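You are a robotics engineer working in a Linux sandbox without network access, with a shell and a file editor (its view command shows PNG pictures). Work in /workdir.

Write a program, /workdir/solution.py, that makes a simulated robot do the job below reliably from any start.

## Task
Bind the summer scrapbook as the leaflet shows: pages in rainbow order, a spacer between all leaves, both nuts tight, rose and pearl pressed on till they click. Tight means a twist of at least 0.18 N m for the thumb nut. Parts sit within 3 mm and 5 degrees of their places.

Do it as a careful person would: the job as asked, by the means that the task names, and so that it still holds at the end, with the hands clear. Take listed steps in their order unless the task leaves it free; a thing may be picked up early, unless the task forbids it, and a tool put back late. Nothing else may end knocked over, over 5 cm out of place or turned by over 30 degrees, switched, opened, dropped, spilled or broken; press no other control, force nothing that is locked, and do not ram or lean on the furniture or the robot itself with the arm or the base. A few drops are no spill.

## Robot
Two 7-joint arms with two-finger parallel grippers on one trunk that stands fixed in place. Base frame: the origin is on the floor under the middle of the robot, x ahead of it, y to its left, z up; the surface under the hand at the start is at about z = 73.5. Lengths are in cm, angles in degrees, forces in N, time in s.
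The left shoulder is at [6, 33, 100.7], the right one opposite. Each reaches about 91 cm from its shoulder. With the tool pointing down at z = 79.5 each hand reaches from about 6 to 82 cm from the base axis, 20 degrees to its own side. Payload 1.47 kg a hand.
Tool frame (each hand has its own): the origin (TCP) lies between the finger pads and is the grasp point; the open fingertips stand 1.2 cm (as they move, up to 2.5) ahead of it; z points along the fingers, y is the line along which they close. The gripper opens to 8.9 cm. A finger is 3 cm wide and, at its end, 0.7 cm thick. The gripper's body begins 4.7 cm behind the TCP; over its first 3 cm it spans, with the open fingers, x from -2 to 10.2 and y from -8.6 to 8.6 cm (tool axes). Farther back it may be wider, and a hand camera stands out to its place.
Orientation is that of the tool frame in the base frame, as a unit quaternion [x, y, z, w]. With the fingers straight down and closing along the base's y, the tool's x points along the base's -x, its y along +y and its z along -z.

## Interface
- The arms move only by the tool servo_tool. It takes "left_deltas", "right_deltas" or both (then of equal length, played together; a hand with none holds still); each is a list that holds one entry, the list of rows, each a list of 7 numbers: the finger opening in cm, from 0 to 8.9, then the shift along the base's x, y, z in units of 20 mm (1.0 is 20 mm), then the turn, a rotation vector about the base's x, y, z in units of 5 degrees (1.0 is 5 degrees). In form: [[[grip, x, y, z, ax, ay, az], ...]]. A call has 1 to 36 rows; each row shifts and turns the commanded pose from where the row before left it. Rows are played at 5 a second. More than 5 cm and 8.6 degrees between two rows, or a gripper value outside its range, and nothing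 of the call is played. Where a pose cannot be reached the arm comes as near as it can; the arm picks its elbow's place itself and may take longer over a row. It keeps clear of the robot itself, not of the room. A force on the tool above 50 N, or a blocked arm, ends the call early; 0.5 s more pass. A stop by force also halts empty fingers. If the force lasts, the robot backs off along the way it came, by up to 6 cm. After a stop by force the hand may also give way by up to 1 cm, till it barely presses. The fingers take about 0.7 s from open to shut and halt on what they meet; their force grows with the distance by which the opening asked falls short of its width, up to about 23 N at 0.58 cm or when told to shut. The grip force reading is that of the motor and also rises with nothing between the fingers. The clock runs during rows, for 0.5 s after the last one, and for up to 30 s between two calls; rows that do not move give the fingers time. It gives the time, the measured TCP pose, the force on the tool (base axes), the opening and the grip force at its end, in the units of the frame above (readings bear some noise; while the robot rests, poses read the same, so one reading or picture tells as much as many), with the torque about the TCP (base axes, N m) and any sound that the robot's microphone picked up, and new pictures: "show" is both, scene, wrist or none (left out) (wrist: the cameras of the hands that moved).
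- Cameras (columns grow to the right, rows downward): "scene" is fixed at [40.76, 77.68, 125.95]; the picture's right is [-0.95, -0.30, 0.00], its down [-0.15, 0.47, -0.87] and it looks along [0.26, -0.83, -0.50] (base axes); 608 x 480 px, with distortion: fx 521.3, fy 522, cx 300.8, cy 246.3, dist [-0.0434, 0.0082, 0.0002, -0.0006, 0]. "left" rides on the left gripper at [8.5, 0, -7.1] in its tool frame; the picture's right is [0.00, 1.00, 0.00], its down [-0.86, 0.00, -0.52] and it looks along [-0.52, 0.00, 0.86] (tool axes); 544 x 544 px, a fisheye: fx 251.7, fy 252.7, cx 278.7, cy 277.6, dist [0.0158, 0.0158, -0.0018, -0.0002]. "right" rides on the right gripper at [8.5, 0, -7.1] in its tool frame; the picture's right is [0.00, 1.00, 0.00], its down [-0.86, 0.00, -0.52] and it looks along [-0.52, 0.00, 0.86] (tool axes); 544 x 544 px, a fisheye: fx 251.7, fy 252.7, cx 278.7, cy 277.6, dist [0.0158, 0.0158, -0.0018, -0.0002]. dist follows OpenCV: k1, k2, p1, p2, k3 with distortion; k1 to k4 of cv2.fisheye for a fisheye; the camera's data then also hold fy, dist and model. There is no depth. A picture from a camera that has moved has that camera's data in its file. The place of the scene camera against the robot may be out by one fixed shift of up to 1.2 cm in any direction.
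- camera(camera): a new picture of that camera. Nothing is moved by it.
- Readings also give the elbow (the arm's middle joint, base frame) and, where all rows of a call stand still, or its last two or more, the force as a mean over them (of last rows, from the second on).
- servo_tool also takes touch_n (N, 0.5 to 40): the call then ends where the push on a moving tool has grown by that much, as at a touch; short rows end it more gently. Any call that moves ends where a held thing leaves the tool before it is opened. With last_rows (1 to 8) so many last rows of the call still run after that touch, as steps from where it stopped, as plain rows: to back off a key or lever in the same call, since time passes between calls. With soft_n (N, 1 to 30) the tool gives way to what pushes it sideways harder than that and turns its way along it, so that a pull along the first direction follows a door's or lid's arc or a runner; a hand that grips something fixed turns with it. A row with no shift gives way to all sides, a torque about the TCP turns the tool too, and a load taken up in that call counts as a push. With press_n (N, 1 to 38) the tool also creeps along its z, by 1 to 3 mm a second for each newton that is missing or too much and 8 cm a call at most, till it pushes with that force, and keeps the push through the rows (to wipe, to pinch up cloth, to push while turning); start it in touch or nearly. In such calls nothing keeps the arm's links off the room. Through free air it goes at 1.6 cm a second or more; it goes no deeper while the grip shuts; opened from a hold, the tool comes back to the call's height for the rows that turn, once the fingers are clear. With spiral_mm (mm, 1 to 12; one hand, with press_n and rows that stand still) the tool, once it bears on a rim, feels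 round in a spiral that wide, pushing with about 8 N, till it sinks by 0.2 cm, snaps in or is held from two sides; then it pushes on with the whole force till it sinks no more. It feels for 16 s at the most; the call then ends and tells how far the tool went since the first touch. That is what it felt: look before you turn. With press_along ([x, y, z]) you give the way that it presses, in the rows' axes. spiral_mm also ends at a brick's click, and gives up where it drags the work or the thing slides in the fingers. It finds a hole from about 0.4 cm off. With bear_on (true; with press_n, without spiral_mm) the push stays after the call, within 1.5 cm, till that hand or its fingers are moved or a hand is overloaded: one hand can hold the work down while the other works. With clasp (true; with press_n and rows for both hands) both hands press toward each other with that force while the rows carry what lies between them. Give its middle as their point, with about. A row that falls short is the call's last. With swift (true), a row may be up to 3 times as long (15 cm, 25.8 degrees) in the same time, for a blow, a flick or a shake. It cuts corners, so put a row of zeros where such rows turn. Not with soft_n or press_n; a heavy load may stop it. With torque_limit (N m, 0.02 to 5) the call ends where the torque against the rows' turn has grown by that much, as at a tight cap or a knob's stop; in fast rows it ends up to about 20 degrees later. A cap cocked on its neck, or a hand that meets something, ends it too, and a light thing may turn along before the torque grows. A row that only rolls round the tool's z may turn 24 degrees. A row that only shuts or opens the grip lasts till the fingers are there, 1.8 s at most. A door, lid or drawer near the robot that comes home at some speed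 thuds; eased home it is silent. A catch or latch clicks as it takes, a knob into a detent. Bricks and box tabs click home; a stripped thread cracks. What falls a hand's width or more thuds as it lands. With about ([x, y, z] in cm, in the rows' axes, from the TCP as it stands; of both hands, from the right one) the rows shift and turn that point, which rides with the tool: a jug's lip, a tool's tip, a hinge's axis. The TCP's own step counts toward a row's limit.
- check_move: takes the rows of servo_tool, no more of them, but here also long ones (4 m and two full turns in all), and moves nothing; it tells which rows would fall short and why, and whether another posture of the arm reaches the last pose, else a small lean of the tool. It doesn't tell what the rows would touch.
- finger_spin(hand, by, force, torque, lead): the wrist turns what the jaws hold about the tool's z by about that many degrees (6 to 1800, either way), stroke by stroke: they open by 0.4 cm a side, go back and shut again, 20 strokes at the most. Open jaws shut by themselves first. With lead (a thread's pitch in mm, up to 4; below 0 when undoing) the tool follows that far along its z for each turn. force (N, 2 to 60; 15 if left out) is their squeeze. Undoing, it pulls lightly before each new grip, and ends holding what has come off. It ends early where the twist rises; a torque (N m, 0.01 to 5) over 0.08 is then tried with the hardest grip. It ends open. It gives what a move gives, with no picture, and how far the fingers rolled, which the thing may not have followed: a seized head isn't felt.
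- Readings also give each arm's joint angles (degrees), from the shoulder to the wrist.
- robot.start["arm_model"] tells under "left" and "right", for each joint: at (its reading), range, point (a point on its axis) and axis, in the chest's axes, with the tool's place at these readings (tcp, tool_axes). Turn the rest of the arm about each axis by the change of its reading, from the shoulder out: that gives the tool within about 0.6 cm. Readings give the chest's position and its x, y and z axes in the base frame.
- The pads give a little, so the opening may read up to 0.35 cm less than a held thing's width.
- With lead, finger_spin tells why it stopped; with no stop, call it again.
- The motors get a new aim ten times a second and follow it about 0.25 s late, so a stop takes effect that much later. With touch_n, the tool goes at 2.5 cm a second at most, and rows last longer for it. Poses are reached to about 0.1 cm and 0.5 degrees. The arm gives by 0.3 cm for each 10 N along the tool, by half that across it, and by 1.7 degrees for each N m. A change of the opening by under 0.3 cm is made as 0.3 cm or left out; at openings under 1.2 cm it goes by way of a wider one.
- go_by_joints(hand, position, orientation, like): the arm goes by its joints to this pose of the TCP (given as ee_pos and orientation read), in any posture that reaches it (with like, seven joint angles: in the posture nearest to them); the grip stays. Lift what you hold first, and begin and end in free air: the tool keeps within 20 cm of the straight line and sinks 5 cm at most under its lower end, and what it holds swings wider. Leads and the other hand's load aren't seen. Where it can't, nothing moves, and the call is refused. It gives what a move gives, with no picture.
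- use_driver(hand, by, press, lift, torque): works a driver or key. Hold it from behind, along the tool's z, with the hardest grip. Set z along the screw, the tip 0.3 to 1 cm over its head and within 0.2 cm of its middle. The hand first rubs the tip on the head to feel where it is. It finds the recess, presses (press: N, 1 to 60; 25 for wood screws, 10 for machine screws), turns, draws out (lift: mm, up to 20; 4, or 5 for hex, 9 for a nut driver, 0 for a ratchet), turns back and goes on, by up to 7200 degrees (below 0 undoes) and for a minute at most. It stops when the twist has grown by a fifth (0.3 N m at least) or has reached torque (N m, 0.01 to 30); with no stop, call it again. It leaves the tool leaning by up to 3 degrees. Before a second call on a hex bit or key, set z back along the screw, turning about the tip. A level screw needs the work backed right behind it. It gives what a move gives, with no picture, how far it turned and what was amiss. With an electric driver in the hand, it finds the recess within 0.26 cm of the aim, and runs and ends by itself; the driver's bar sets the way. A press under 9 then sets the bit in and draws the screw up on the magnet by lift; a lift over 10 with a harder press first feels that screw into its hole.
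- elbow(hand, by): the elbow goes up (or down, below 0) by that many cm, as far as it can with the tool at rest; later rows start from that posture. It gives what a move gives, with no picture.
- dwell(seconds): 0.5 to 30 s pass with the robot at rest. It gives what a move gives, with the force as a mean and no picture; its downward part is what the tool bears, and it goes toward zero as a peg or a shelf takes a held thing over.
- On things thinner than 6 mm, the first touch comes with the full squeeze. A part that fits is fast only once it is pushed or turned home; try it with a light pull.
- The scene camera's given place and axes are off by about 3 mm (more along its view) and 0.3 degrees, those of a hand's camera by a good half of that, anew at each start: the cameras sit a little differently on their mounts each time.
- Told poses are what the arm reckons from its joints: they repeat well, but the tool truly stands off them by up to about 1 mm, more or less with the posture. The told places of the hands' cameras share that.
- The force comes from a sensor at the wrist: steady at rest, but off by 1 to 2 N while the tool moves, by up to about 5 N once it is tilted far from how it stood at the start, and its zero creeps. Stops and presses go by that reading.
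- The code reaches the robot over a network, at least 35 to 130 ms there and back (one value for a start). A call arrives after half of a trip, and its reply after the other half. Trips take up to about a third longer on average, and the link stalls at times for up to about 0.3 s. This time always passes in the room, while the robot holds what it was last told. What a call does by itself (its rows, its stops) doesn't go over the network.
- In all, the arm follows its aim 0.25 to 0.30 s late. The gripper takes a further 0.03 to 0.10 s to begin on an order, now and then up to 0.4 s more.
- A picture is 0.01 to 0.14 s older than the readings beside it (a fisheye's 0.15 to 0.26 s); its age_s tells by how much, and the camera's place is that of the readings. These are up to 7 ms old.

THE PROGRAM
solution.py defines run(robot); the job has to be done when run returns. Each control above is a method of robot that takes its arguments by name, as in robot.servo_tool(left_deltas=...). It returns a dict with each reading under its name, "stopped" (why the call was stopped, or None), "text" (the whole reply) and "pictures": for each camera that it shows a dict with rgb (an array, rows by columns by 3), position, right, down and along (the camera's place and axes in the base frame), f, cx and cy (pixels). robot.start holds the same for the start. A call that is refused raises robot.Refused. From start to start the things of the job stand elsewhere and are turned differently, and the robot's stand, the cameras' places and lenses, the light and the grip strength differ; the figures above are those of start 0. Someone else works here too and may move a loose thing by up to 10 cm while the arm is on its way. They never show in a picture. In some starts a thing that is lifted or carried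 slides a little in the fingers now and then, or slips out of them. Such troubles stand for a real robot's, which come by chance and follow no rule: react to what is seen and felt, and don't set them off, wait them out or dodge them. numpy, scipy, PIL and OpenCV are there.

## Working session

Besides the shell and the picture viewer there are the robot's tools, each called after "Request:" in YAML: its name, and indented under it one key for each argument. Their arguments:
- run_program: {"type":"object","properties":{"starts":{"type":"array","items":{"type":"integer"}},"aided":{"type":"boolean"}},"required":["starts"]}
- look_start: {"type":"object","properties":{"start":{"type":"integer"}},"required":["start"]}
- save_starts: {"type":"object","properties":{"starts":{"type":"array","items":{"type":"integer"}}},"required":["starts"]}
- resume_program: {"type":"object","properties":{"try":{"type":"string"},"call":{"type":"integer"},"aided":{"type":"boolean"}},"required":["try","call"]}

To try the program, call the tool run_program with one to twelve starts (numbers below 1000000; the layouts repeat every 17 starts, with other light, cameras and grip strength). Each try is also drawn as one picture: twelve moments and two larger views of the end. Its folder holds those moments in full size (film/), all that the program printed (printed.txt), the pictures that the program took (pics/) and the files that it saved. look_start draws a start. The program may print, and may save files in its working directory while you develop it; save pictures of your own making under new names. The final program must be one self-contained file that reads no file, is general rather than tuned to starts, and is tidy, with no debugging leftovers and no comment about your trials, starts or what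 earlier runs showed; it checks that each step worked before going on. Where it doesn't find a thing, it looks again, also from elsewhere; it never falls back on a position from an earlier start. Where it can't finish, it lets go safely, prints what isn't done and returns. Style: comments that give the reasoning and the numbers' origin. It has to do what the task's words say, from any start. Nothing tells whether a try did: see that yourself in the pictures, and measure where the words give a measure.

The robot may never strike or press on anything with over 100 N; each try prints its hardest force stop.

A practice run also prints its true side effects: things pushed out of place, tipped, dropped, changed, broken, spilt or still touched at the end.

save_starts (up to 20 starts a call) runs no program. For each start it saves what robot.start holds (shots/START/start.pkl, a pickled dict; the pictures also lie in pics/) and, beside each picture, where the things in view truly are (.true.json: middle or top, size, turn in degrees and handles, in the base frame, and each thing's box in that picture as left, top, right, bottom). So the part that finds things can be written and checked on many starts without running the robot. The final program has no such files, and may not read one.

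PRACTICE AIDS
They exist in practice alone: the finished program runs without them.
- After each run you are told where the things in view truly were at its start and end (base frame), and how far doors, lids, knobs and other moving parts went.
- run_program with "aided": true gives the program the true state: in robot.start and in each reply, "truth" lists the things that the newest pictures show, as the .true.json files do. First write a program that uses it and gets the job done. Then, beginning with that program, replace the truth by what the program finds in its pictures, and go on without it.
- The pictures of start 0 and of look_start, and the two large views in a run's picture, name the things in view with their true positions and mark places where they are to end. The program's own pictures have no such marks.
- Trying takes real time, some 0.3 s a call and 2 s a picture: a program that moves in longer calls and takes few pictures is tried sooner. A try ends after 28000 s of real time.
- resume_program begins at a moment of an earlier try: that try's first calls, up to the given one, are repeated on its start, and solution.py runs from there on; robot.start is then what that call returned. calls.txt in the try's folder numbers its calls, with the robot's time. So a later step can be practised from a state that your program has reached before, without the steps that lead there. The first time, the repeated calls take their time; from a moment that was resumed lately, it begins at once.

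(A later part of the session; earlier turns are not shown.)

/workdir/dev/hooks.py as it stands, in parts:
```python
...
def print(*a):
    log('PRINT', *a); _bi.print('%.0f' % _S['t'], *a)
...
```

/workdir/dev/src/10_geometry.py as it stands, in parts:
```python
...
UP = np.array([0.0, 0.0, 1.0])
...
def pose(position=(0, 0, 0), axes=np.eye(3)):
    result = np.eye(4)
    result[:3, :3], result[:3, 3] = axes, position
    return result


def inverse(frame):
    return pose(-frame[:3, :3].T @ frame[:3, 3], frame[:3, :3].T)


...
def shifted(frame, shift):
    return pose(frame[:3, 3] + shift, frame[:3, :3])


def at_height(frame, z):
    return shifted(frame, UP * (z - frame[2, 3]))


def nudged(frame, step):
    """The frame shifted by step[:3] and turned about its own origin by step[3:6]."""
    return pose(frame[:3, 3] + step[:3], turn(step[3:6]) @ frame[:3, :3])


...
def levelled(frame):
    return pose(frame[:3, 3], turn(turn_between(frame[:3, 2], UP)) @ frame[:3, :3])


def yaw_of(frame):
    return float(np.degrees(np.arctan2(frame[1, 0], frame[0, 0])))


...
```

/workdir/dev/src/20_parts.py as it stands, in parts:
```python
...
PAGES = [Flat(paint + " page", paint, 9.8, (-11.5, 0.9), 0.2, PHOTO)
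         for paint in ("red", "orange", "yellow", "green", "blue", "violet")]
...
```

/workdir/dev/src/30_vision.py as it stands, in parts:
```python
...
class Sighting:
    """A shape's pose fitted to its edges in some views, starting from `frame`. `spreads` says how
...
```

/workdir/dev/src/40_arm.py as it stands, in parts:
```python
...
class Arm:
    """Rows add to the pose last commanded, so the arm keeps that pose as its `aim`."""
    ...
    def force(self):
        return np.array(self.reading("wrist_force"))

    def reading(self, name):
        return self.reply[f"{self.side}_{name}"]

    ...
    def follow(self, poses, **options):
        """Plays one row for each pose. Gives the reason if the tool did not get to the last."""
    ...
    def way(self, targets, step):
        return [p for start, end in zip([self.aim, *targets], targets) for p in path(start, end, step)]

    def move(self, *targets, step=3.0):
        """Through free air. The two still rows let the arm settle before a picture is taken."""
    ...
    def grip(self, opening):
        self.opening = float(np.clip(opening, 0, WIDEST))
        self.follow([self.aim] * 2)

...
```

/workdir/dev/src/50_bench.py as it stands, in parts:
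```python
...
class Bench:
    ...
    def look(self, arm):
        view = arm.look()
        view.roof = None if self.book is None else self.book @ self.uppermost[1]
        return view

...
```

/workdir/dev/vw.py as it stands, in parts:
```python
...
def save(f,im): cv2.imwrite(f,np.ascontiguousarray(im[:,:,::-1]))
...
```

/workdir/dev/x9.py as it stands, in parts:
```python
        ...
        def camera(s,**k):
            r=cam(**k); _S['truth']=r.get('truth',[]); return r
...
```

View /workdir/tmp/a.png

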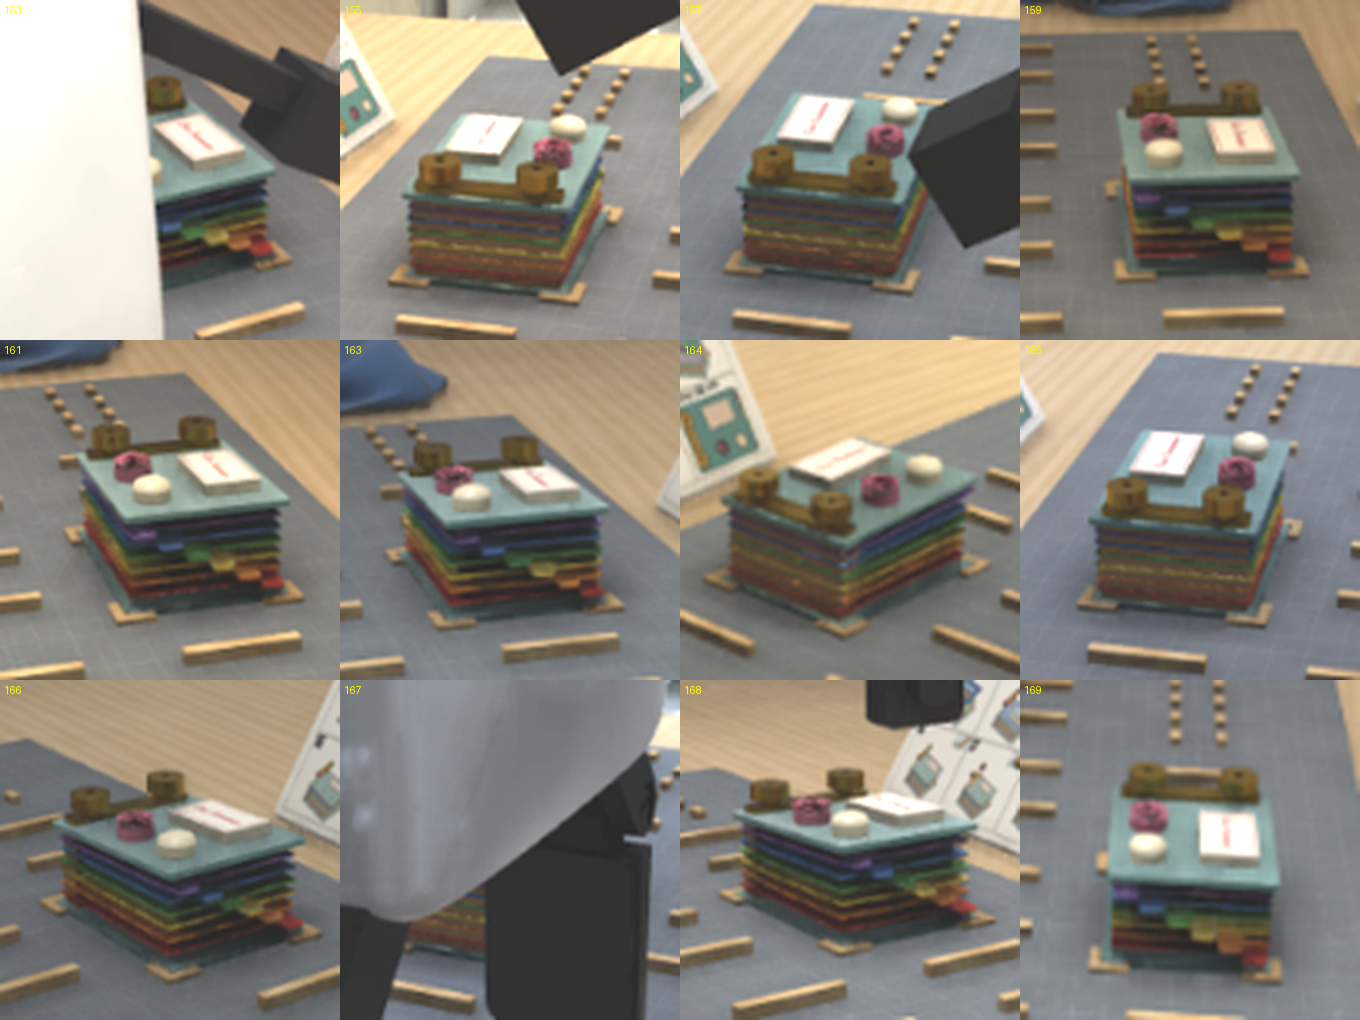

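```bash
cd /workdir/runs/046_start155; python - <<'E'
from PIL import Image,ImageDraw
fs=['365_right','368_right','380_left','393_right']
out=Image.new('RGB',(1088,1088))
for k,f in enumerate(fs):
    t=Image.open(f'pics/{f}.png').convert('RGB'); ImageDraw.Draw(t).text((4,4),f,fill='yellow'); out.paste(t,((k%2)*544,(k//2)*544))
out.save('/workdir/tmp/a.png')
import glob,re
ns=sorted(int(re.findall(r'(\d+)_(?:right|left)',f)[0]) for f in glob.glob('pics/*t.json')); ns=[n for n in ns if n>0]
cams=[l for l in open('calls.txt') if 'camera' in l]
print(len(ns),len(cams))
for n,c in zip(ns,cams):
    if 360<n<405: print(n,c.strip())
E
sed -n 355,392p calls.txt; cd ..; grep -h "fingers missed" 04[0-6]_*/printed.txt | sort | uniq -c
```

```text
145 145
363 319 620.0 s camera
365 321 624.1 s camera
368 324 630.3 s camera
380 335 650.0 s camera
382 337 651.6 s camera
384 339 653.4 s camera
386 341 655.6 s camera
388 343 657.6 s camera
393 348 672.6 s camera
402 356 685.1 s camera
404 358 686.8 s camera
355 685.0 s servo_tool
356 685.1 s camera
357 686.7 s servo_tool
358 686.8 s camera
359 688.1 s servo_tool
360 692.3 s servo_tool
361 698.4 s servo_tool
362 699.4 s servo_tool
363 700.9 s servo_tool
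364 701.9 s servo_tool
365 703.8 s servo_tool
366 705.0 s servo_tool
367 706.7 s servo_tool
368 709.8 s servo_tool
369 709.9 s camera
370 712.6 s servo_tool
371 712.7 s camera
372 714.2 s servo_tool
373 718.0 s servo_tool
374 718.1 s camera
375 721.1 s servo_tool
376 722.1 s servo_tool
377 723.2 s servo_tool
378 724.2 s servo_tool
379 725.5 s servo_tool
380 727.5 s servo_tool
381 731.4 s servo_tool
382 731.5 s camera
383 733.7 s servo_tool
384 733.8 s camera
385 735.1 s servo_tool
386 739.8 s servo_tool
387 742.0 s servo_tool
388 743.3 s servo_tool
389 745.0 s servo_tool
390 746.8 s servo_tool
391 747.0 s camera
392 751.6 s servo_tool
      1 1171 the fingers missed the thumb nut
      1 the fingers missed the violet page
```

View /workdir/tmp/a.png

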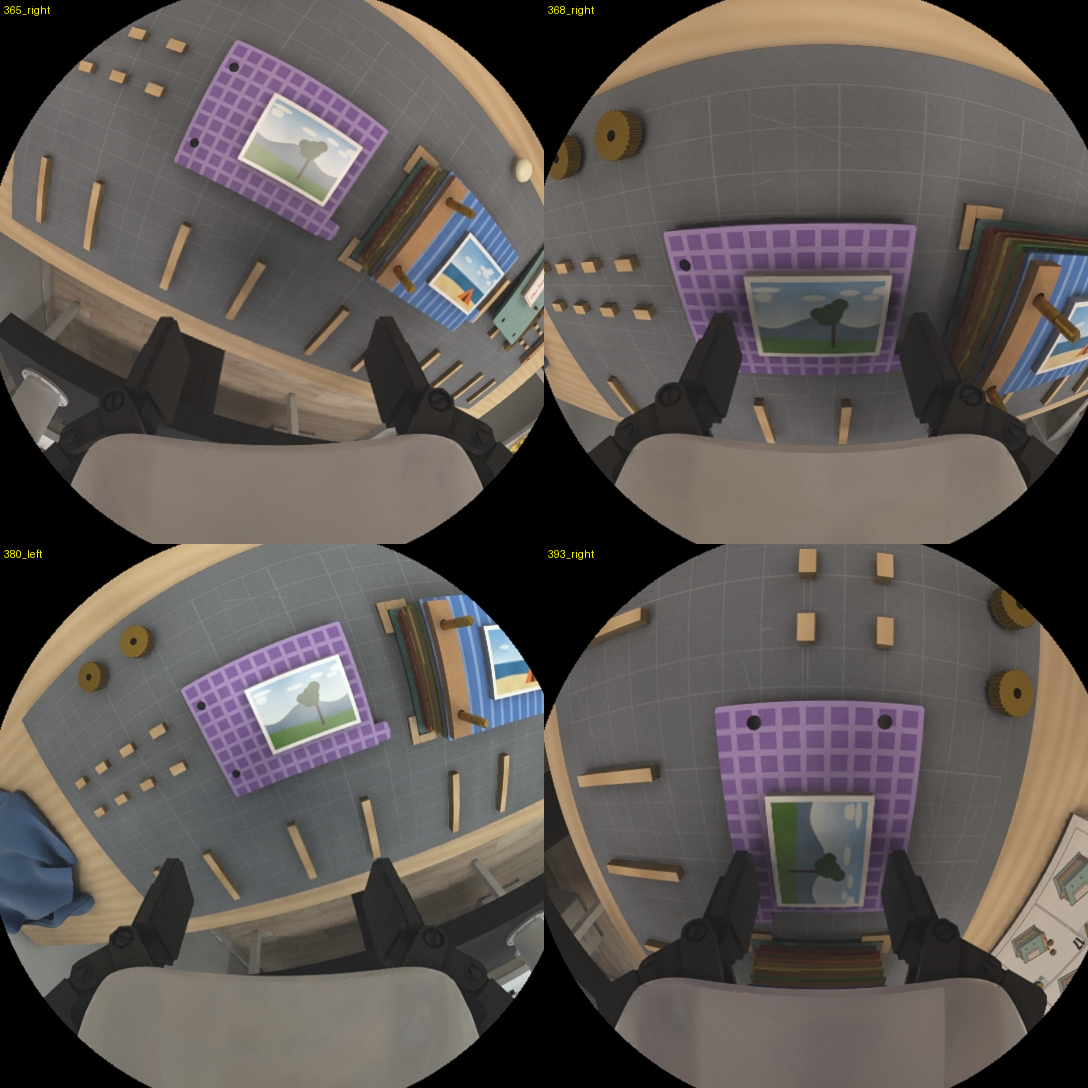

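```bash
cd /workdir; cp solution.py dev/final_046.py; cmp solution.py runs/046_start155/solution.py && echo same; sed -n 321,334p runs/046_start155/calls.txt; cat > solution.py <<'E'
def run(robot):
    def show(tag, r):
        print(tag, r["t"], r["right_ee_pos"], r["right_orientation"], r["right_finger_gap"], r["right_grip_force"], r["right_wrist_force"], r.get("stopped"))
    show("start", robot.start)
    for g in (7.7, 7.35, 7.0, 6.2, 6.2):
        show(g, robot.servo_tool(right_deltas=[[[g, 0, 0, 0, 0, 0, 0]] * 2]))
    robot.camera(camera="right")
E
```

```text
same
321 624.1 s camera
322 626.2 s servo_tool
323 630.2 s servo_tool
324 630.3 s camera
325 633.5 s servo_tool
326 635.0 s servo_tool
327 636.1 s servo_tool
328 637.1 s servo_tool
329 638.8 s servo_tool
330 640.0 s servo_tool
331 641.9 s servo_tool
332 645.8 s servo_tool
333 646.6 s go_by_joints
334 649.9 s servo_tool
```

Request:
resume_program:
  try: "046_start155"
  call: 325

```text
start 155: the program ran to its end; ended at 640 s after 6 calls; force stops 0; side effects: al page purple is still touched; picture: runs/047_start155/film.png
truly, at the start (base frame, cm): spacer strip middle [67.5, 29.1, 75.5], turned -90.0 degrees; scrapbook page middle [53.5, 23.6, 75.7], turned -90.0 degrees; spacer strip middle [67.5, 25.5, 75.5], turned -90.0 degrees; scrapbook page middle [53.5, -25.4, 75.7], turned -90.0 degrees; spacer strip middle [67.5, 21.9, 75.5], turned -90.0 degrees; scrapbook page middle [53.5, 7.6, 75.7], turned -90.0 degrees; spacer strip middle [67.5, 18.3, 75.5], turned -90.0 degrees; scrapbook page middle [53.5, -41.4, 75.7], turned -90.0 degrees; spacer strip middle [67.5, -38.9, 75.5], turned -90.0 degrees; scrapbook page middle [53.0, -8.9, 75.7], turned -90.0 degrees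; spacer strip middle [67.5, -42.5, 75.5], turned -90.0 degrees; scrapbook page middle [66.3, 7.6, 75.7], turned -90.0 degrees; spacer strip middle [67.5, -46.1, 75.5], turned -90.0 degrees; scrapbook front cover middle [71.2, -28.9, 75.8], turned -3.0 degrees; binding bar middle [67.5, -35.3, 75.4], turned -90.0 degrees; thumb nut middle [76.5, 21.5, 75.1], turned -90.0 degrees
truly, at the end (base frame, cm): spacer strip middle [66.4, -3.1, 75.1], turned -90.0 degrees; scrapbook page middle [66.4, -9.0, 75.8], turned -90.0 degrees; spacer strip middle [66.4, -3.1, 75.9], turned -90.0 degrees; scrapbook page middle [66.4, -9.0, 76.6], turned -90.0 degrees; spacer strip middle [66.4, -3.1, 76.7], turned -90.0 degrees; scrapbook page middle [66.4, -9.0, 77.4], turned -90.0 degrees; spacer strip middle [66.4, -3.1, 77.5], turned -90.0 degrees; scrapbook page middle [66.4, -9.0, 78.2], turned -90.0 degrees; spacer strip middle [66.4, -3.1, 78.3], turned -90.0 degrees; scrapbook page middle [66.4, -9.0, 79.0], turned -90.0 degrees; spacer strip middle [66.4, -3.1, 79.1], turned -90.0 degrees; scrapbook page middle [66.5, 7.9, 75.7], turned -89.0 degrees; spacer strip middle [67.5, -46.2, 75.5], turned -90.0 degrees; scrapbook front cover middle [71.2, -29.0, 75.8], turned -3.0 degrees; binding bar middle [67.5, -35.4, 75.4], turned -90.0 degrees; thumb nut middle [76.5, 21.4, 75.1], turned -90.0 degrees
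start 633.5 [66.15, 6.52, 77.69] [1.0, -0.003, 0.026, 0.001] 8.08 0.0 [-0.1, 0.4, -0.2] None
7.7 635.0 [66.14, 6.52, 77.68] [1.0, -0.003, 0.026, 0.001] 7.69 0.1 [-0.1, 0.4, -0.2] None
7.35 636.1 [66.14, 6.52, 77.68] [1.0, -0.003, 0.026, 0.001] 7.4 0.1 [-0.1, 0.4, -0.2] None
7.0 637.1 [66.13, 6.54, 77.76] [1.0, -0.002, 0.026, 0.0] 7.0 0.5 [-0.7, 0.1, 1.4] None
6.2 638.8 [66.34, 6.54, 78.14] [1.0, -0.003, 0.027, -0.005] 6.19 0.1 [-0.5, -0.4, 1.4] stopped in row 2 (right hand): the held thing left the tool; the commanded pose is now the measured one
6.2 639.9 [66.34, 6.56, 78.16] [1.0, -0.003, 0.028, -0.004] 6.19 0.0 [-0.3, -0.4, 1.3] None
```

```bash
cd /workdir; cp solution.py dev/probe1.py; cp dev/final_046.py solution.py
```

```text
(no output)
```

```bash
cd /workdir; sed 's/(7.7, 7.35, 7.0, 6.2, 6.2)/(6.2, 6.2)/' dev/probe1.py > solution.py; cat solution.py
```

```text
def run(robot):
    def show(tag, r):
        print(tag, r["t"], r["right_ee_pos"], r["right_orientation"], r["right_finger_gap"], r["right_grip_force"], r["right_wrist_force"], r.get("stopped"))
    show("start", robot.start)
    for g in (6.2, 6.2):
        show(g, robot.servo_tool(right_deltas=[[[g, 0, 0, 0, 0, 0, 0]] * 2]))
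    robot.camera(camera="right")
```

Request:
resume_program:
  try: "046_start155"
  call: 325

```text
start 155: the program ran to its end; ended at 637 s after 3 calls; force stops 0; side effects: al page purple is still touched; picture: runs/048_start155/film.png
truly, at the start (base frame, cm): spacer strip middle [67.5, 29.1, 75.5], turned -90.0 degrees; scrapbook page middle [53.5, 23.6, 75.7], turned -90.0 degrees; spacer strip middle [67.5, 25.5, 75.5], turned -90.0 degrees; scrapbook page middle [53.5, -25.4, 75.7], turned -90.0 degrees; spacer strip middle [67.5, 21.9, 75.5], turned -90.0 degrees; scrapbook page middle [53.5, 7.6, 75.7], turned -90.0 degrees; spacer strip middle [67.5, 18.3, 75.5], turned -90.0 degrees; scrapbook page middle [53.5, -41.4, 75.7], turned -90.0 degrees; spacer strip middle [67.5, -38.9, 75.5], turned -90.0 degrees; scrapbook page middle [53.0, -8.9, 75.7], turned -90.0 degrees; spacer strip middle [67.5, -42.5, 75.5], turned -90.0 degrees; scrapbook page middle [66.3, 7.6, 75.7], turned -90.0 degrees; spacer strip middle [67.5, -46.1, 75.5], turned -90.0 degrees; scrapbook front cover middle [71.2, -28.9, 75.8], turned -3.0 degrees; binding bar middle [67.5, -35.3, 75.4], turned -90.0 degrees; thumb nut middle [76.5, 21.5, 75.1], turned -90.0 degrees
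truly, at the end (base frame, cm): spacer strip middle [66.4, -3.1, 75.1], turned -90.0 degrees; scrapbook page middle [66.4, -9.0, 75.8], turned -90.0 degrees; spacer strip middle [66.4, -3.1, 75.9], turned -90.0 degrees; scrapbook page middle [66.4, -9.0, 76.6], turned -90.0 degrees; spacer strip middle [66.4, -3.1, 76.7], turned -90.0 degrees; scrapbook page middle [66.4, -9.0, 77.4], turned -90.0 degrees; spacer strip middle [66.4, -3.1, 77.5], turned -90.0 degrees; scrapbook page middle [66.4, -9.0, 78.2], turned -90.0 degrees; spacer strip middle [66.4, -3.1, 78.3], turned -90.0 degrees; scrapbook page middle [66.4, -9.0, 79.0], turned -90.0 degrees; spacer strip middle [66.4, -3.1, 79.1], turned -90.0 degrees; scrapbook page middle [66.3, 7.5, 75.7], turned -90.0 degrees; spacer strip middle [67.5, -46.2, 75.5], turned -90.0 degrees; scrapbook front cover middle [71.2, -29.0, 75.8], turned -3.0 degrees; binding bar middle [67.5, -35.4, 75.4], turned -90.0 degrees; thumb nut middle [76.5, 21.4, 75.1], turned -90.0 degrees
start 633.5 [66.15, 6.52, 77.69] [1.0, -0.003, 0.026, 0.001] 8.08 0.0 [-0.1, 0.4, -0.2] None
6.2 635.6 [66.17, 6.57, 77.78] [1.0, -0.003, 0.025, -0.002] 7.0 22.0 [0.6, 0.8, 1.4] None
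6.2 636.7 [66.17, 6.58, 77.78] [1.0, -0.003, 0.025, -0.003] 7.0 22.2 [0.1, 0.5, 1.9] None
```

```bash
cd /workdir; cp dev/final_046.py solution.py
```

```text
(no output)
```

```bash
cd /workdir; cat > solution.py <<'E'
import numpy as np
from scipy.spatial.transform import Rotation as R
def run(robot):
    r = robot.start
    p0, q0 = np.array(r["right_ee_pos"]), R.from_quat(r["right_orientation"])
    def rows(g, rs, **k):
        return robot.servo_tool(right_deltas=[[[g, *map(float, x)] for x in rs]], **k)
    Z = [0] * 6
    for dz in (0, 0.08, 0.16, -0.08, -0.16, -0.26, 0.0):
        for name, steps in (("one", (6.2,)), ("three", (7.7, 7.35, 6.2)), ("four", (7.7, 7.35, 7.0, 6.2))):
            r = rows(8.1, [Z, Z, [0, 0, 0.5, 0, 0, 0], Z, Z])
            d = np.append((p0 + [0, 0, dz] - r["right_ee_pos"]) / 2, (q0 * R.from_quat(r["right_orientation"]).inv()).as_rotvec(degrees=True) / 5)
            r = rows(8.1, [d * [1, 1, 0, 1, 1, 1]] + [d * [0, 0, 1 / 6, 0, 0, 0]] * 6)
            z = r["right_ee_pos"][2]; f = [r["right_wrist_force"][2]]
            for g in steps:
                r = rows(g, [Z, Z]); f.append(r["right_wrist_force"][2])
            print(dz, name, z, r["right_ee_pos"], r["right_finger_gap"], r["right_grip_force"], f, str(r["stopped"])[:60])
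E
```

```text
(no output)
```

Request:
resume_program:
  try: "046_start155"
  call: 325

```text
start 155: the program ran to its end; ended at 796 s after 98 calls; force stops 1, the hardest at 50 N; side effects: al page purple is still touched; picture: runs/049_start155/film.png
truly, at the start (base frame, cm): spacer strip middle [67.5, 29.1, 75.5], turned -90.0 degrees; scrapbook page middle [53.5, 23.6, 75.7], turned -90.0 degrees; spacer strip middle [67.5, 25.5, 75.5], turned -90.0 degrees; scrapbook page middle [53.5, -25.4, 75.7], turned -90.0 degrees; spacer strip middle [67.5, 21.9, 75.5], turned -90.0 degrees; scrapbook page middle [53.5, 7.6, 75.7], turned -90.0 degrees; spacer strip middle [67.5, 18.3, 75.5], turned -90.0 degrees; scrapbook page middle [53.5, -41.4, 75.7], turned -90.0 degrees; spacer strip middle [67.5, -38.9, 75.5], turned -90.0 degrees; scrapbook page middle [53.0, -8.9, 75.7], turned -90.0 degrees; spacer strip middle [67.5, -42.5, 75.5], turned -90.0 degrees; scrapbook page middle [66.3, 7.6, 75.7], turned -90.0 degrees; spacer strip middle [67.5, -46.1, 75.5], turned -90.0 degrees; scrapbook front cover middle [71.2, -28.9, 75.8], turned -3.0 degrees; binding bar middle [67.5, -35.3, 75.4], turned -90.0 degrees; thumb nut middle [76.5, 21.5, 75.1], turned -90.0 degrees
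truly, at the end (base frame, cm): spacer strip middle [66.4, -3.2, 75.1], turned -90.0 degrees; scrapbook page middle [66.4, -9.1, 75.8], turned -90.0 degrees; spacer strip middle [66.4, -3.2, 75.9], turned -90.0 degrees; scrapbook page middle [66.4, -9.1, 76.6], turned -90.0 degrees; spacer strip middle [66.4, -3.1, 76.7], turned -90.0 degrees; scrapbook page middle [66.4, -9.0, 77.4], turned -90.0 degrees; spacer strip middle [66.4, -3.1, 77.5], turned -90.0 degrees; scrapbook page middle [66.5, -9.0, 78.2], turned -90.0 degrees; spacer strip middle [66.4, -3.1, 78.3], turned -90.0 degrees; scrapbook page middle [66.4, -9.0, 79.0], turned -90.0 degrees; spacer strip middle [66.4, -3.1, 79.1], turned -90.0 degrees; scrapbook page middle [67.1, 7.9, 75.7], turned -87.0 degrees; spacer strip middle [67.5, -46.2, 75.5], turned -90.0 degrees; scrapbook front cover middle [71.3, -29.0, 75.8], turned -3.0 degrees; binding bar middle [67.5, -35.4, 75.4], turned -90.0 degrees; thumb nut middle [76.5, 21.4, 75.1], turned -90.0 degrees
0 one 77.62 [66.17, 6.58, 77.76] 7.0 21.7 [-0.1, 1.4] None
0 three 77.61 [66.18, 6.57, 77.74] 7.0 21.7 [-0.2, -0.1, -0.2, 2.2] None
0 four 77.63 [66.35, 6.54, 78.1] 6.25 0.2 [0.0, -0.2, -0.3, 2.1, 2.5] stopped in row 2 (right hand): the held thing left the tool;
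0.08 one 77.77 [66.22, 6.72, 78.19] 6.19 1.6 [-0.2, 4.3] None
0.08 three 77.79 [66.25, 6.65, 78.15] 6.25 0.7 [0.0, 0.0, 1.0, 5.0] None
0.08 four 77.72 [66.21, 6.52, 78.15] 6.28 1.2 [-0.2, 0.6, 2.4, 3.5, 4.7] None
0.16 one 77.83 [66.19, 6.69, 78.19] 6.19 1.6 [-0.3, 3.1] None
0.16 three 77.8 [66.23, 6.58, 78.14] 6.25 0.7 [-0.1, -0.1, 0.5, 4.2] None
0.16 four 77.84 [66.17, 6.63, 78.18] 6.19 1.0 [0.0, -0.1, -0.1, 1.4, 4.9] None
-0.08 one 77.62 [66.31, 6.57, 78.16] 6.19 0.3 [-0.2, 0.7] stopped in row 2 (right hand): the held thing left the tool;
-0.08 three 77.52 [66.28, 6.6, 78.12] 6.25 2.1 [-0.1, 1.6, 2.5, 8.1] None
-0.08 four 77.59 [66.24, 6.67, 78.15] 6.25 1.6 [-0.1, -0.1, 1.7, 4.0, 7.0] None
-0.16 one 77.52 [66.37, 6.54, 78.35] 5.27 0.0 [-0.5, 5.4] stopped in row 1 (right hand): the force on the tool passed 
-0.16 three 77.55 [66.35, 6.71, 78.17] 6.25 1.6 [-0.1, 1.1, 3.0, 6.5] None
-0.16 four 77.61 [66.33, 6.41, 78.16] 6.16 0.3 [-0.1, 0.7, 3.1, 4.2, 1.8] stopped in row 2 (right hand): the held thing left the tool;
-0.26 one 77.42 [66.46, 6.54, 78.23] 6.08 0.2 [-0.1, 1.8] stopped in row 2 (right hand): the held thing left the tool;
-0.26 three 77.43 [66.38, 6.55, 78.29] 5.76 0.2 [0.0, 1.7, 2.8, 2.9] stopped in row 2 (right hand): the held thing left the tool;
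-0.26 four 77.41 [66.3, 6.63, 78.14] 6.25 1.8 [-0.3, 1.7, 3.0, 4.5, 8.8] None
0.0 one 77.7 [66.23, 6.7, 78.17] 6.19 1.0 [-0.4, 4.0] None
0.0 three 77.66 [66.24, 6.55, 78.12] 6.28 2.5 [-0.2, -0.3, 1.8, 6.1] None
0.0 four 77.75 [66.3, 6.55, 78.14] 6.25 2.5 [-0.3, -0.3, 1.5, 2.9, 6.5] None
```

```bash
cd /workdir; cp solution.py dev/probe2.py; cp dev/final_046.py solution.py
```

```text
(no output)
```

```bash
cd /workdir; cat > dev/probe3.py <<'E'


def run(robot):
    class R:
        Refused = robot.Refused
        start = dict(robot.start)
        def __getattr__(self, n): return getattr(robot, n)
    R.start.setdefault("arm_model", {"right": {"point": [[6, -33, 0]]}})
    R.start.setdefault("chest position", [0, 0, 100.7])
    arm = Arm(R(), "right")
    page = PAGES[5]
    tool0 = arm.tool
    arm.opening = 8.1
    arm.move(shifted(tool0, 1.6 * UP))
    guess = pose([66.3, 13.45, 75.6])
    def fit(g):
        v = arm.look()
        s = max((Sighting(page, g, [v], (1, 1, 0.1, 0.1, 0.1, 3), r) for r in (0.3, 0.6, 1.0)), key=lambda s: s.support)
        return at_height(levelled(s.frame), 75.6), s.support
    f0, sup = fit(guess)
    print(np.round(f0[:3, 3], 2), yaw_of(f0), sup)
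    f = f0
    for dy, dyaw in ((0, 0), (0.15, 1), (-0.12, -1)):
        for dz in (0, 0.1, -0.1, -0.2):
            for name, steps in (("one", (6.2,)), ("two", (7.45, 6.2)), ("four", (7.7, 7.35, 7.0, 6.2))):
                tool = nudged(f @ inverse(f0) @ tool0, np.array([0, dy, dz, 0, 0, dyaw]))
                arm.follow(arm.way([shifted(tool, 1.4 * UP), tool], 0.3))
                z = arm.tool[2, 3]; fs = [arm.force[2]]
                for g in steps:
                    arm.grip(g); fs.append(arm.force[2])
                print(dy, dz, name, "HELD" if abs(arm.gap - 7) < 0.45 else "miss", round(z, 2), round(arm.tool[2, 3], 2), arm.gap, arm.reading("grip_force"), np.array(fs), str(arm.reply["stopped"])[30:55], np.round(f[:2, 3], 2), round(yaw_of(f), 1), round(sup, 2))
                arm.grip(8.1)
                arm.move(shifted(arm.aim, 0.7 * UP), shifted(f @ inverse(f0) @ tool0, 1.6 * UP))
                f, sup = fit(f)
E
cat dev/final_046.py dev/probe3.py > solution.py; python -m py_compile solution.py; rm -rf __pycache__
```

```text
(no output)
```

Request:
resume_program:
  try: "046_start155"
  call: 325

```text
start 155: the program ran to its end; ended at 923 s after 230 calls; force stops 1, the hardest at 50 N; side effects: none; picture: runs/050_start155/film.png
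truly, at the start (base frame, cm): spacer strip middle [67.5, 29.1, 75.5], turned -90.0 degrees; scrapbook page middle [53.5, 23.6, 75.7], turned -90.0 degrees; spacer strip middle [67.5, 25.5, 75.5], turned -90.0 degrees; scrapbook page middle [53.5, -25.4, 75.7], turned -90.0 degrees; spacer strip middle [67.5, 21.9, 75.5], turned -90.0 degrees; scrapbook page middle [53.5, 7.6, 75.7], turned -90.0 degrees; spacer strip middle [67.5, 18.3, 75.5], turned -90.0 degrees; scrapbook page middle [53.5, -41.4, 75.7], turned -90.0 degrees; spacer strip middle [67.5, -38.9, 75.5], turned -90.0 degrees; scrapbook page middle [53.0, -8.9, 75.7], turned -90.0 degrees; spacer strip middle [67.5, -42.5, 75.5], turned -90.0 degrees; scrapbook page middle [66.3, 7.6, 75.7], turned -90.0 degrees; spacer strip middle [67.5, -46.1, 75.5], turned -90.0 degrees; scrapbook front cover middle [71.2, -28.9, 75.8], turned -3.0 degrees; binding bar middle [67.5, -35.3, 75.4], turned -90.0 degrees; thumb nut middle [76.5, 21.5, 75.1], turned -90.0 degrees
truly, at the end (base frame, cm): spacer strip middle [66.4, -3.1, 75.1], turned -90.0 degrees; scrapbook page middle [66.4, -9.0, 75.8], turned -90.0 degrees; spacer strip middle [66.4, -3.1, 75.9], turned -90.0 degrees; scrapbook page middle [66.4, -9.0, 76.6], turned -90.0 degrees; spacer strip middle [66.4, -3.1, 76.7], turned -90.0 degrees; scrapbook page middle [66.4, -9.0, 77.4], turned -90.0 degrees; spacer strip middle [66.4, -3.1, 77.5], turned -90.0 degrees; scrapbook page middle [66.4, -9.0, 78.2], turned -90.0 degrees; spacer strip middle [66.4, -3.1, 78.3], turned -90.0 degrees; scrapbook page middle [66.4, -9.0, 79.0], turned -90.0 degrees; spacer strip middle [66.4, -3.1, 79.1], turned -90.0 degrees; scrapbook page middle [67.0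, 5.7, 75.7], turned -85.0 degrees; spacer strip middle [67.5, -46.2, 75.5], turned -90.0 degrees; scrapbook front cover middle [71.3, -29.0, 75.8], turned -3.0 degrees; binding bar middle [67.5, -35.4, 75.4], turned -90.0 degrees; thumb nut middle [76.5, 21.4, 75.1], turned -90.0 degrees
HELD 77.57 77.59 7.0 22.2 [0.3 0. ]  [66.32 13.27] -0.1 1.0
0 -0.1 two HELD 77.58 77.61 7.04 21.8 [ 0.  -0.2  1.8]  [66.33 13.27] -0.2 1.0
0 -0.1 four HELD 77.56 77.6 7.0 18.9 [ 0.2  0.  -0.1 -0.1  0.7]  [66.35 13.3 ] -0.2 1.0
0 -0.2 one HELD 77.45 77.46 7.0 22.0 [ 0.  -0.1]  [66.34 13.27] -0.2 1.0
0 -0.2 two HELD 77.4 77.49 7.0 21.8 [-0.1 -0.2  0. ]  [66.35 13.25] -0.3 1.0
0 -0.2 four HELD 77.5 77.54 7.0 19.7 [-0.4 -0.3 -0.3 -0.2  0.2]  [66.35 13.25] -0.3 1.0
0.15 0 one miss 77.68 78.17 5.69 1.6 [-0.2  7. ]  [66.37 13.22] -0.4 1.0
0.15 0 two miss 77.68 78.03 6.19 1.2 [-0.1 -0.1  3.9]  [66.46 12.46] -0.2 1.0
0.15 0 four miss 77.63 77.98 6.19 0.9 [-0.1 -0.2 -0.1  1.5  6. ]  [66.49 12.12] 0.2 1.0
0.15 0.1 one miss 77.75 77.96 6.16 0.0 [-0.1  2.5]  [66.46 11.77] 0.9 1.0
0.15 0.1 two miss 77.78 77.96 6.16 0.6 [-0.1 -0.1  2.3]  [66.5  11.56] 1.3 1.0
0.15 0.1 four miss 77.83 77.95 6.19 0.5 [-0.2 -0.2 -0.2 -0.1  2.4]  [66.51 11.35] 1.5 1.0
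0.15 -0.1 one HELD 77.55 77.56 7.0 22.4 [-0.4 -0.3]  [66.57 11.23] 1.7 1.0
0.15 -0.1 two HELD 77.57 77.6 7.0 22.5 [-0.1 -0.2 -0.1]  [66.43 11.37] 2.2 1.0
0.15 -0.1 four miss 77.58 78.0 6.05 1.1 [-0.1 -0.1 -0.1  0.5  4.5]  [66.23 11.55] 3.0 1.0
0.15 -0.2 one HELD 77.51 77.53 7.0 21.7 [-0.2 -0.2]  [66.15 11.41] 4.0 1.0
0.15 -0.2 two HELD 77.51 77.53 7.0 21.5 [-0.3 -0.2 -0.1]  [66.08 11.57] 4.5 1.0
0.15 -0.2 four HELD 77.54 77.48 7.0 19.2 [ 0.1 -0.1 -0.1 -0.1  0.3]  [65.99 11.67] 5.1 0.98
-0.12 0 one miss 77.73 78.35 5.33 2.4 [-0.1  5.5]  the force on the tool pa [65.9  11.78] 5.6 1.0
-0.12 0 two HELD 77.41 77.51 7.04 21.8 [-0.1 -0.3 -0.3]  [65.94 11.81] 5.7 1.0
-0.12 0 four miss 77.62 78.16 6.16 0.2 [-0.2 -0.2 -0.2  1.4  1.6]  the held thing left the  [65.93 11.69] 5.4 0.98
-0.12 0.1 one miss 77.75 78.17 6.19 0.1 [-0.3  4.6]  [66.02 11.99] 6.4 1.0
-0.12 0.1 two miss 77.8 78.19 6.19 0.6 [-0.1 -0.2  4.7]  [66.05 11.99] 6.3 1.0
-0.12 0.1 four miss 77.75 78.17 6.25 0.9 [-0.3 -0.3 -0.3  1.5  5.3]  [66.01 11.99] 6.3 1.0
-0.12 -0.1 one miss 77.57 78.17 6.12 0.1 [-0.1  1.5]  the held thing left the  [66.04 11.99] 6.4 1.0
-0.12 -0.1 two HELD 77.54 77.56 7.04 22.4 [-0.2 -0.2 -0.2]  [66.18 12.33] 6.8 1.0
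-0.12 -0.1 four HELD 77.55 77.6 7.04 24.5 [-0.1 -0.1 -0.2 -0.1  0.6]  [66.22 12.21] 6.6 1.0
-0.12 -0.2 one HELD 77.43 77.5 7.04 22.1 [-0.1  0. ]  [66.26 12.08] 6.4 1.0
-0.12 -0.2 two HELD 77.47 77.48 7.04 22.5 [-0.2 -0.2  0. ]  [66.3  11.96] 6.1 1.0
-0.12 -0.2 four HELD 77.5 77.55 7.04 26.2 [ 0.1 -0.1  0.   0.2  0. ]  [66.4  11.82] 5.7 1.0
```

```bash
cd /workdir; cp dev/final_046.py solution.py
```

```text
(no output)
```

```bash
cd /workdir; cmp solution.py dev/final_046.py && echo restored; head -9 runs/050_start155/printed.txt; cat dev/hooks.py | head -70; sed -n 1,12p runs/044_start119/log.txt | cut -c1-250
```

```text
restored
[66.31 13.42 75.6 ] 0.056497303564492736 1.0
0 0 one HELD 77.71 77.77 7.0 22.0 [-0.1  1.3]  [66.31 13.42] 0.1 1.0
0 0 two HELD 77.68 77.76 7.0 21.7 [-0.2 -0.2  1.7]  [66.35 13.45] 0.1 1.0
0 0 four HELD 77.63 77.66 7.0 19.4 [-0.2 -0.2 -0.2 -0.1 -0.1]  [66.32 13.45] -0.0 1.0
0 0.1 one miss 77.78 78.16 6.25 1.1 [-0.1  4.7]  [66.29 13.44] -0.1 1.0
0 0.1 two miss 77.71 78.16 6.28 1.2 [-0.3 -0.1  5.3]  [66.3  13.29] -0.0 1.0
0 0.1 four HELD 77.75 77.8 7.0 18.0 [0.  0.1 0.  0.  0.5]  [66.3  13.27] -0.1 1.0
0 -0.1 one HELD 77.57 77.59 7.0 22.2 [0.3 0. ]  [66.32 13.27] -0.1 1.0
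0 -0.1 two HELD 77.58 77.61 7.04 21.8 [ 0.  -0.2  1.8]  [66.33 13.27] -0.2 1.0


# ======================= DEV HOOKS (not part of the final file) =======================
import pickle as _pk, time as _time, sys as _sys, builtins as _bi
np.set_printoptions(precision=2, suppress=True, linewidth=200)
_LOG = open('log.txt', 'w', buffering=1)
_S = dict(calls=0, pics=0, t=0.0, views=[], bench=None, quiet=0)
def log(*a): _bi.print('%6.1f' % _S['t'], *a, file=_LOG)
def print(*a):
    log('PRINT', *a); _bi.print('%.0f' % _S['t'], *a)
def _f(fr): return '%s rv%s yaw %.1f' % (fr[:3, 3], np.round(turn_between(UP * np.sign(fr[2, 2]), fr[:3, 2])[:2], 1), yaw_of(fr))
def _who(n=2):
    f = _sys._getframe(n); names = []
    while f and len(names) < 2:
        if f.f_code.co_name not in ('follow', 'call', 'w', '<listcomp>', '<genexpr>'): names.append(f.f_code.co_name)
        f = f.f_back
    return '<'.join(names)
class _Robot:
    def __init__(s, r): s._r = r; s.start = r.start; s.Refused = r.Refused
    def __getattr__(s, name):
        def w(**k):
            _S['calls'] += 1
            r = getattr(s._r, name)(**k)
            if name in ('camera', 'check_move'): return r
            _S['t'] = r['t']; side = k.get('hand') or ('left' if 'left_deltas' in k else 'right')
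            fr = pose(r[side + '_ee_pos'], Rotation.from_quat(r[side + '_orientation']).as_matrix())
            ex = {a: v for a, v in r.items() if not a.startswith(('left', 'right', 'chest', 'stopped')) and a not in ('text', 't', 'pictures', 'truth', 'arm_model')}
            arm = [a for a in _S['bench'].arms if a.side == side][0] if _S['bench'] else None
            err = 'e%s%s' % (fr[:3, 3] + arm.offset - arm.aim[:3, 3], np.round(turn_vector(fr[:3, :3] @ arm.aim[:3, :3].T), 1)) if arm and name == 'servo_tool' else ''
            log('#%d' % _S['calls'], side[0].upper(), _who(), '' if name == 'servo_tool' else name, _f(fr), err, 'F', r[side + '_wrist_force'], 'Tz', r[side + '_wrist_torque'][2], 'gap', r[side + '_finger_gap'], r[side + '_grip_force'],
                ('STOP ' + r['stopped'][:110]) if r['stopped'] else '', ex or '', 'OUT-OF-REACH' if 'out of reach' in r['text'] else '')
            return r
        return w
_look = Arm.look
def _look2(s):
    v = _look(s); v.n = _S['pics']; _S['pics'] += 1
    d = dict(v.lens); d['rgb'] = cv2.imencode('.png', np.asarray(d['rgb']))[1]
    _pk.dump((d, s.tool, s.gap, s.mount, s.grey), open('v%03d.pkl' % v.n, 'wb')); log('  look v%03d' % v.n, _who()); return v
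Arm.look = _look2
_binit = Bench.__init__
def _binit2(s, r): _binit(s, r); _S['bench'] = s
Bench.__init__ = _binit2
_sinit = Sighting.__init__
_SG = []
def _sinit2(s, shape, frame, views, *a, **k):
    _sinit(s, shape, frame, views, *a, **k)
    if not _S['quiet']:
        name = getattr(shape, 'name', 'posts'); intool = bool(np.allclose(views[0].tool, np.eye(4)))
        _SG.append((name, getattr(shape, 'covered', None), frame, s.frame, [v.n for v in views], intool)); _pk.dump(_SG, open('sightings.pkl', 'wb'))
        log('    fit%d' % (len(_SG) - 1), name, _who(), [v.n for v in views], _f(s.frame), 'd', s.frame[:3, 3] - frame[:3, 3], np.round(turn_vector(s.frame[:3, :3] @ frame[:3, :3].T), 1), 'sup %.2f weak %.2f vis %.2f' % (s.support, s.weakest, s.in_view),
            'paint %.2f' % s.painted if hasattr(shape, 'face') else '')
Sighting.__init__ = _sinit2
_spot = Bench.spot
def _spot2(s, shape, view, *a, **k):
    _S['quiet'] += 1; t = _time.process_time(); r = _spot(s, shape, view, *a, **k); _S['quiet'] -= 1
    if r: log('    spot', shape.name, view.n, ['%s %.2f' % (np.round(x.middle, 1), x.merit) for x in r], '%.1fs' % (_time.process_time() - t))
    return r
Bench.spot = _spot2
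_ch = cheapest
def cheapest(bench, sg, *a, **k):
    t = _time.process_time(); h = _ch(bench, sg, *a, **k)
    if h is None: log('  hold NONE', _who()); return h
    a, b = h.tool_for(sg.frame), h.tool_for(h.goal)
    log('  hold', _who(), h.shape.name, h.arm.side, 'w %.2f' % h.width, 'cost %.1f+%.1f' % (h.cost, awkwardness(bench, h.arm, b, h.width + PLAY)), 'CRAMPED' * bool(h.cramped), 'from', a[:3, 3], np.round(attitude(a)), 'to', b[:3, 3], np.round(attitude(b)), 'tilt %.0f>%.0f' % (tilt_of(sg.frame), tilt_of(h.goal)), '%.1fs' % (_time.process_time() - t)); return h
_id = identify
def identify(shape, rough, views):
    _S['quiet'] += 1; t = _time.process_time(); r = _id(shape, rough, views); _S['quiet'] -= 1
    log('  identify', shape.name, [v.n for v in views], np.round(apply(rough, shape.middle), 1), r and 'FOUND %s t%.0f s%.2f w%.2f m%.2f' % (r.middle, tilt_of(r.frame), r.support, r.weakest, r.merit), '%.1fs' % (_time.process_time() - t)); return r
_cm = camera_mount
def camera_mount(*a):
   4.0 #1 L command<park go_by_joints [40.01 51.96 99.48] rv[0.2 0.1] yaw 0.1  F [0.2, 0.2, -0.2] Tz 0.01 gap 8.88 0.0   
   7.2 #2 R command<park go_by_joints [ 39.94 -52.05  99.5 ] rv[ 0.1 -0. ] yaw 0.0  F [0.0, -0.1, -0.1] Tz -0.01 gap 8.88 0.0   
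  10.3 #3 L command<move  [61.98 13.04 97.54] rv[-0.  -0.1] yaw -0.1 e[ 21.97 -38.92  -1.94][-0.2 -0.2 -0.2] F [0.1, -0.1, -0.2] Tz 0.0 gap 8.88 0.1   
  10.3   look v000 survey<get_ready
  12.7 #5 L command<move  [61.95 38.07 97.47] rv[-0.2 -0.1] yaw 0.0 e[-0.04 25.05 -0.05][-0.2 -0.1  0.1] F [0.2, 0.0, 0.1] Tz 0.01 gap 8.88 0.0   
  12.7   look v001 survey<get_ready
  15.6 #7 L command<send_home  [40.12 52.   99.48] rv[-0.2 -0.1] yaw 0.0 e[-21.86  13.97   2.  ][-0.1 -0.1 -0. ] F [-0.4, 0.2, 0.1] Tz 0.01 gap 8.88 0.0   
  17.4 #8 L command<park go_by_joints [40.   51.97 99.47] rv[-0.2 -0.1] yaw 0.0  F [0.2, 0.1, 0.1] Tz 0.0 gap 8.88 0.1   
  20.4 #9 R command<move  [ 62.08 -12.92  97.44] rv[0.1 0. ] yaw 0.1 e[22.14 39.13 -2.06][-0.  -0.   0.1] F [0.0, 0.0, 0.3] Tz 0.0 gap 8.88 0.1   
  20.4   look v002 survey<get_ready
  22.8 #11 R command<move  [ 62.04 -38.    97.47] rv[0.1 0. ] yaw 0.1 e[ -0.   -25.04   0.  ][ 0.1 -0.   0.1] F [0.0, 0.1, 0.2] Tz 0.01 gap 8.88 0.0   
  22.8   look v003 survey<get_ready
```

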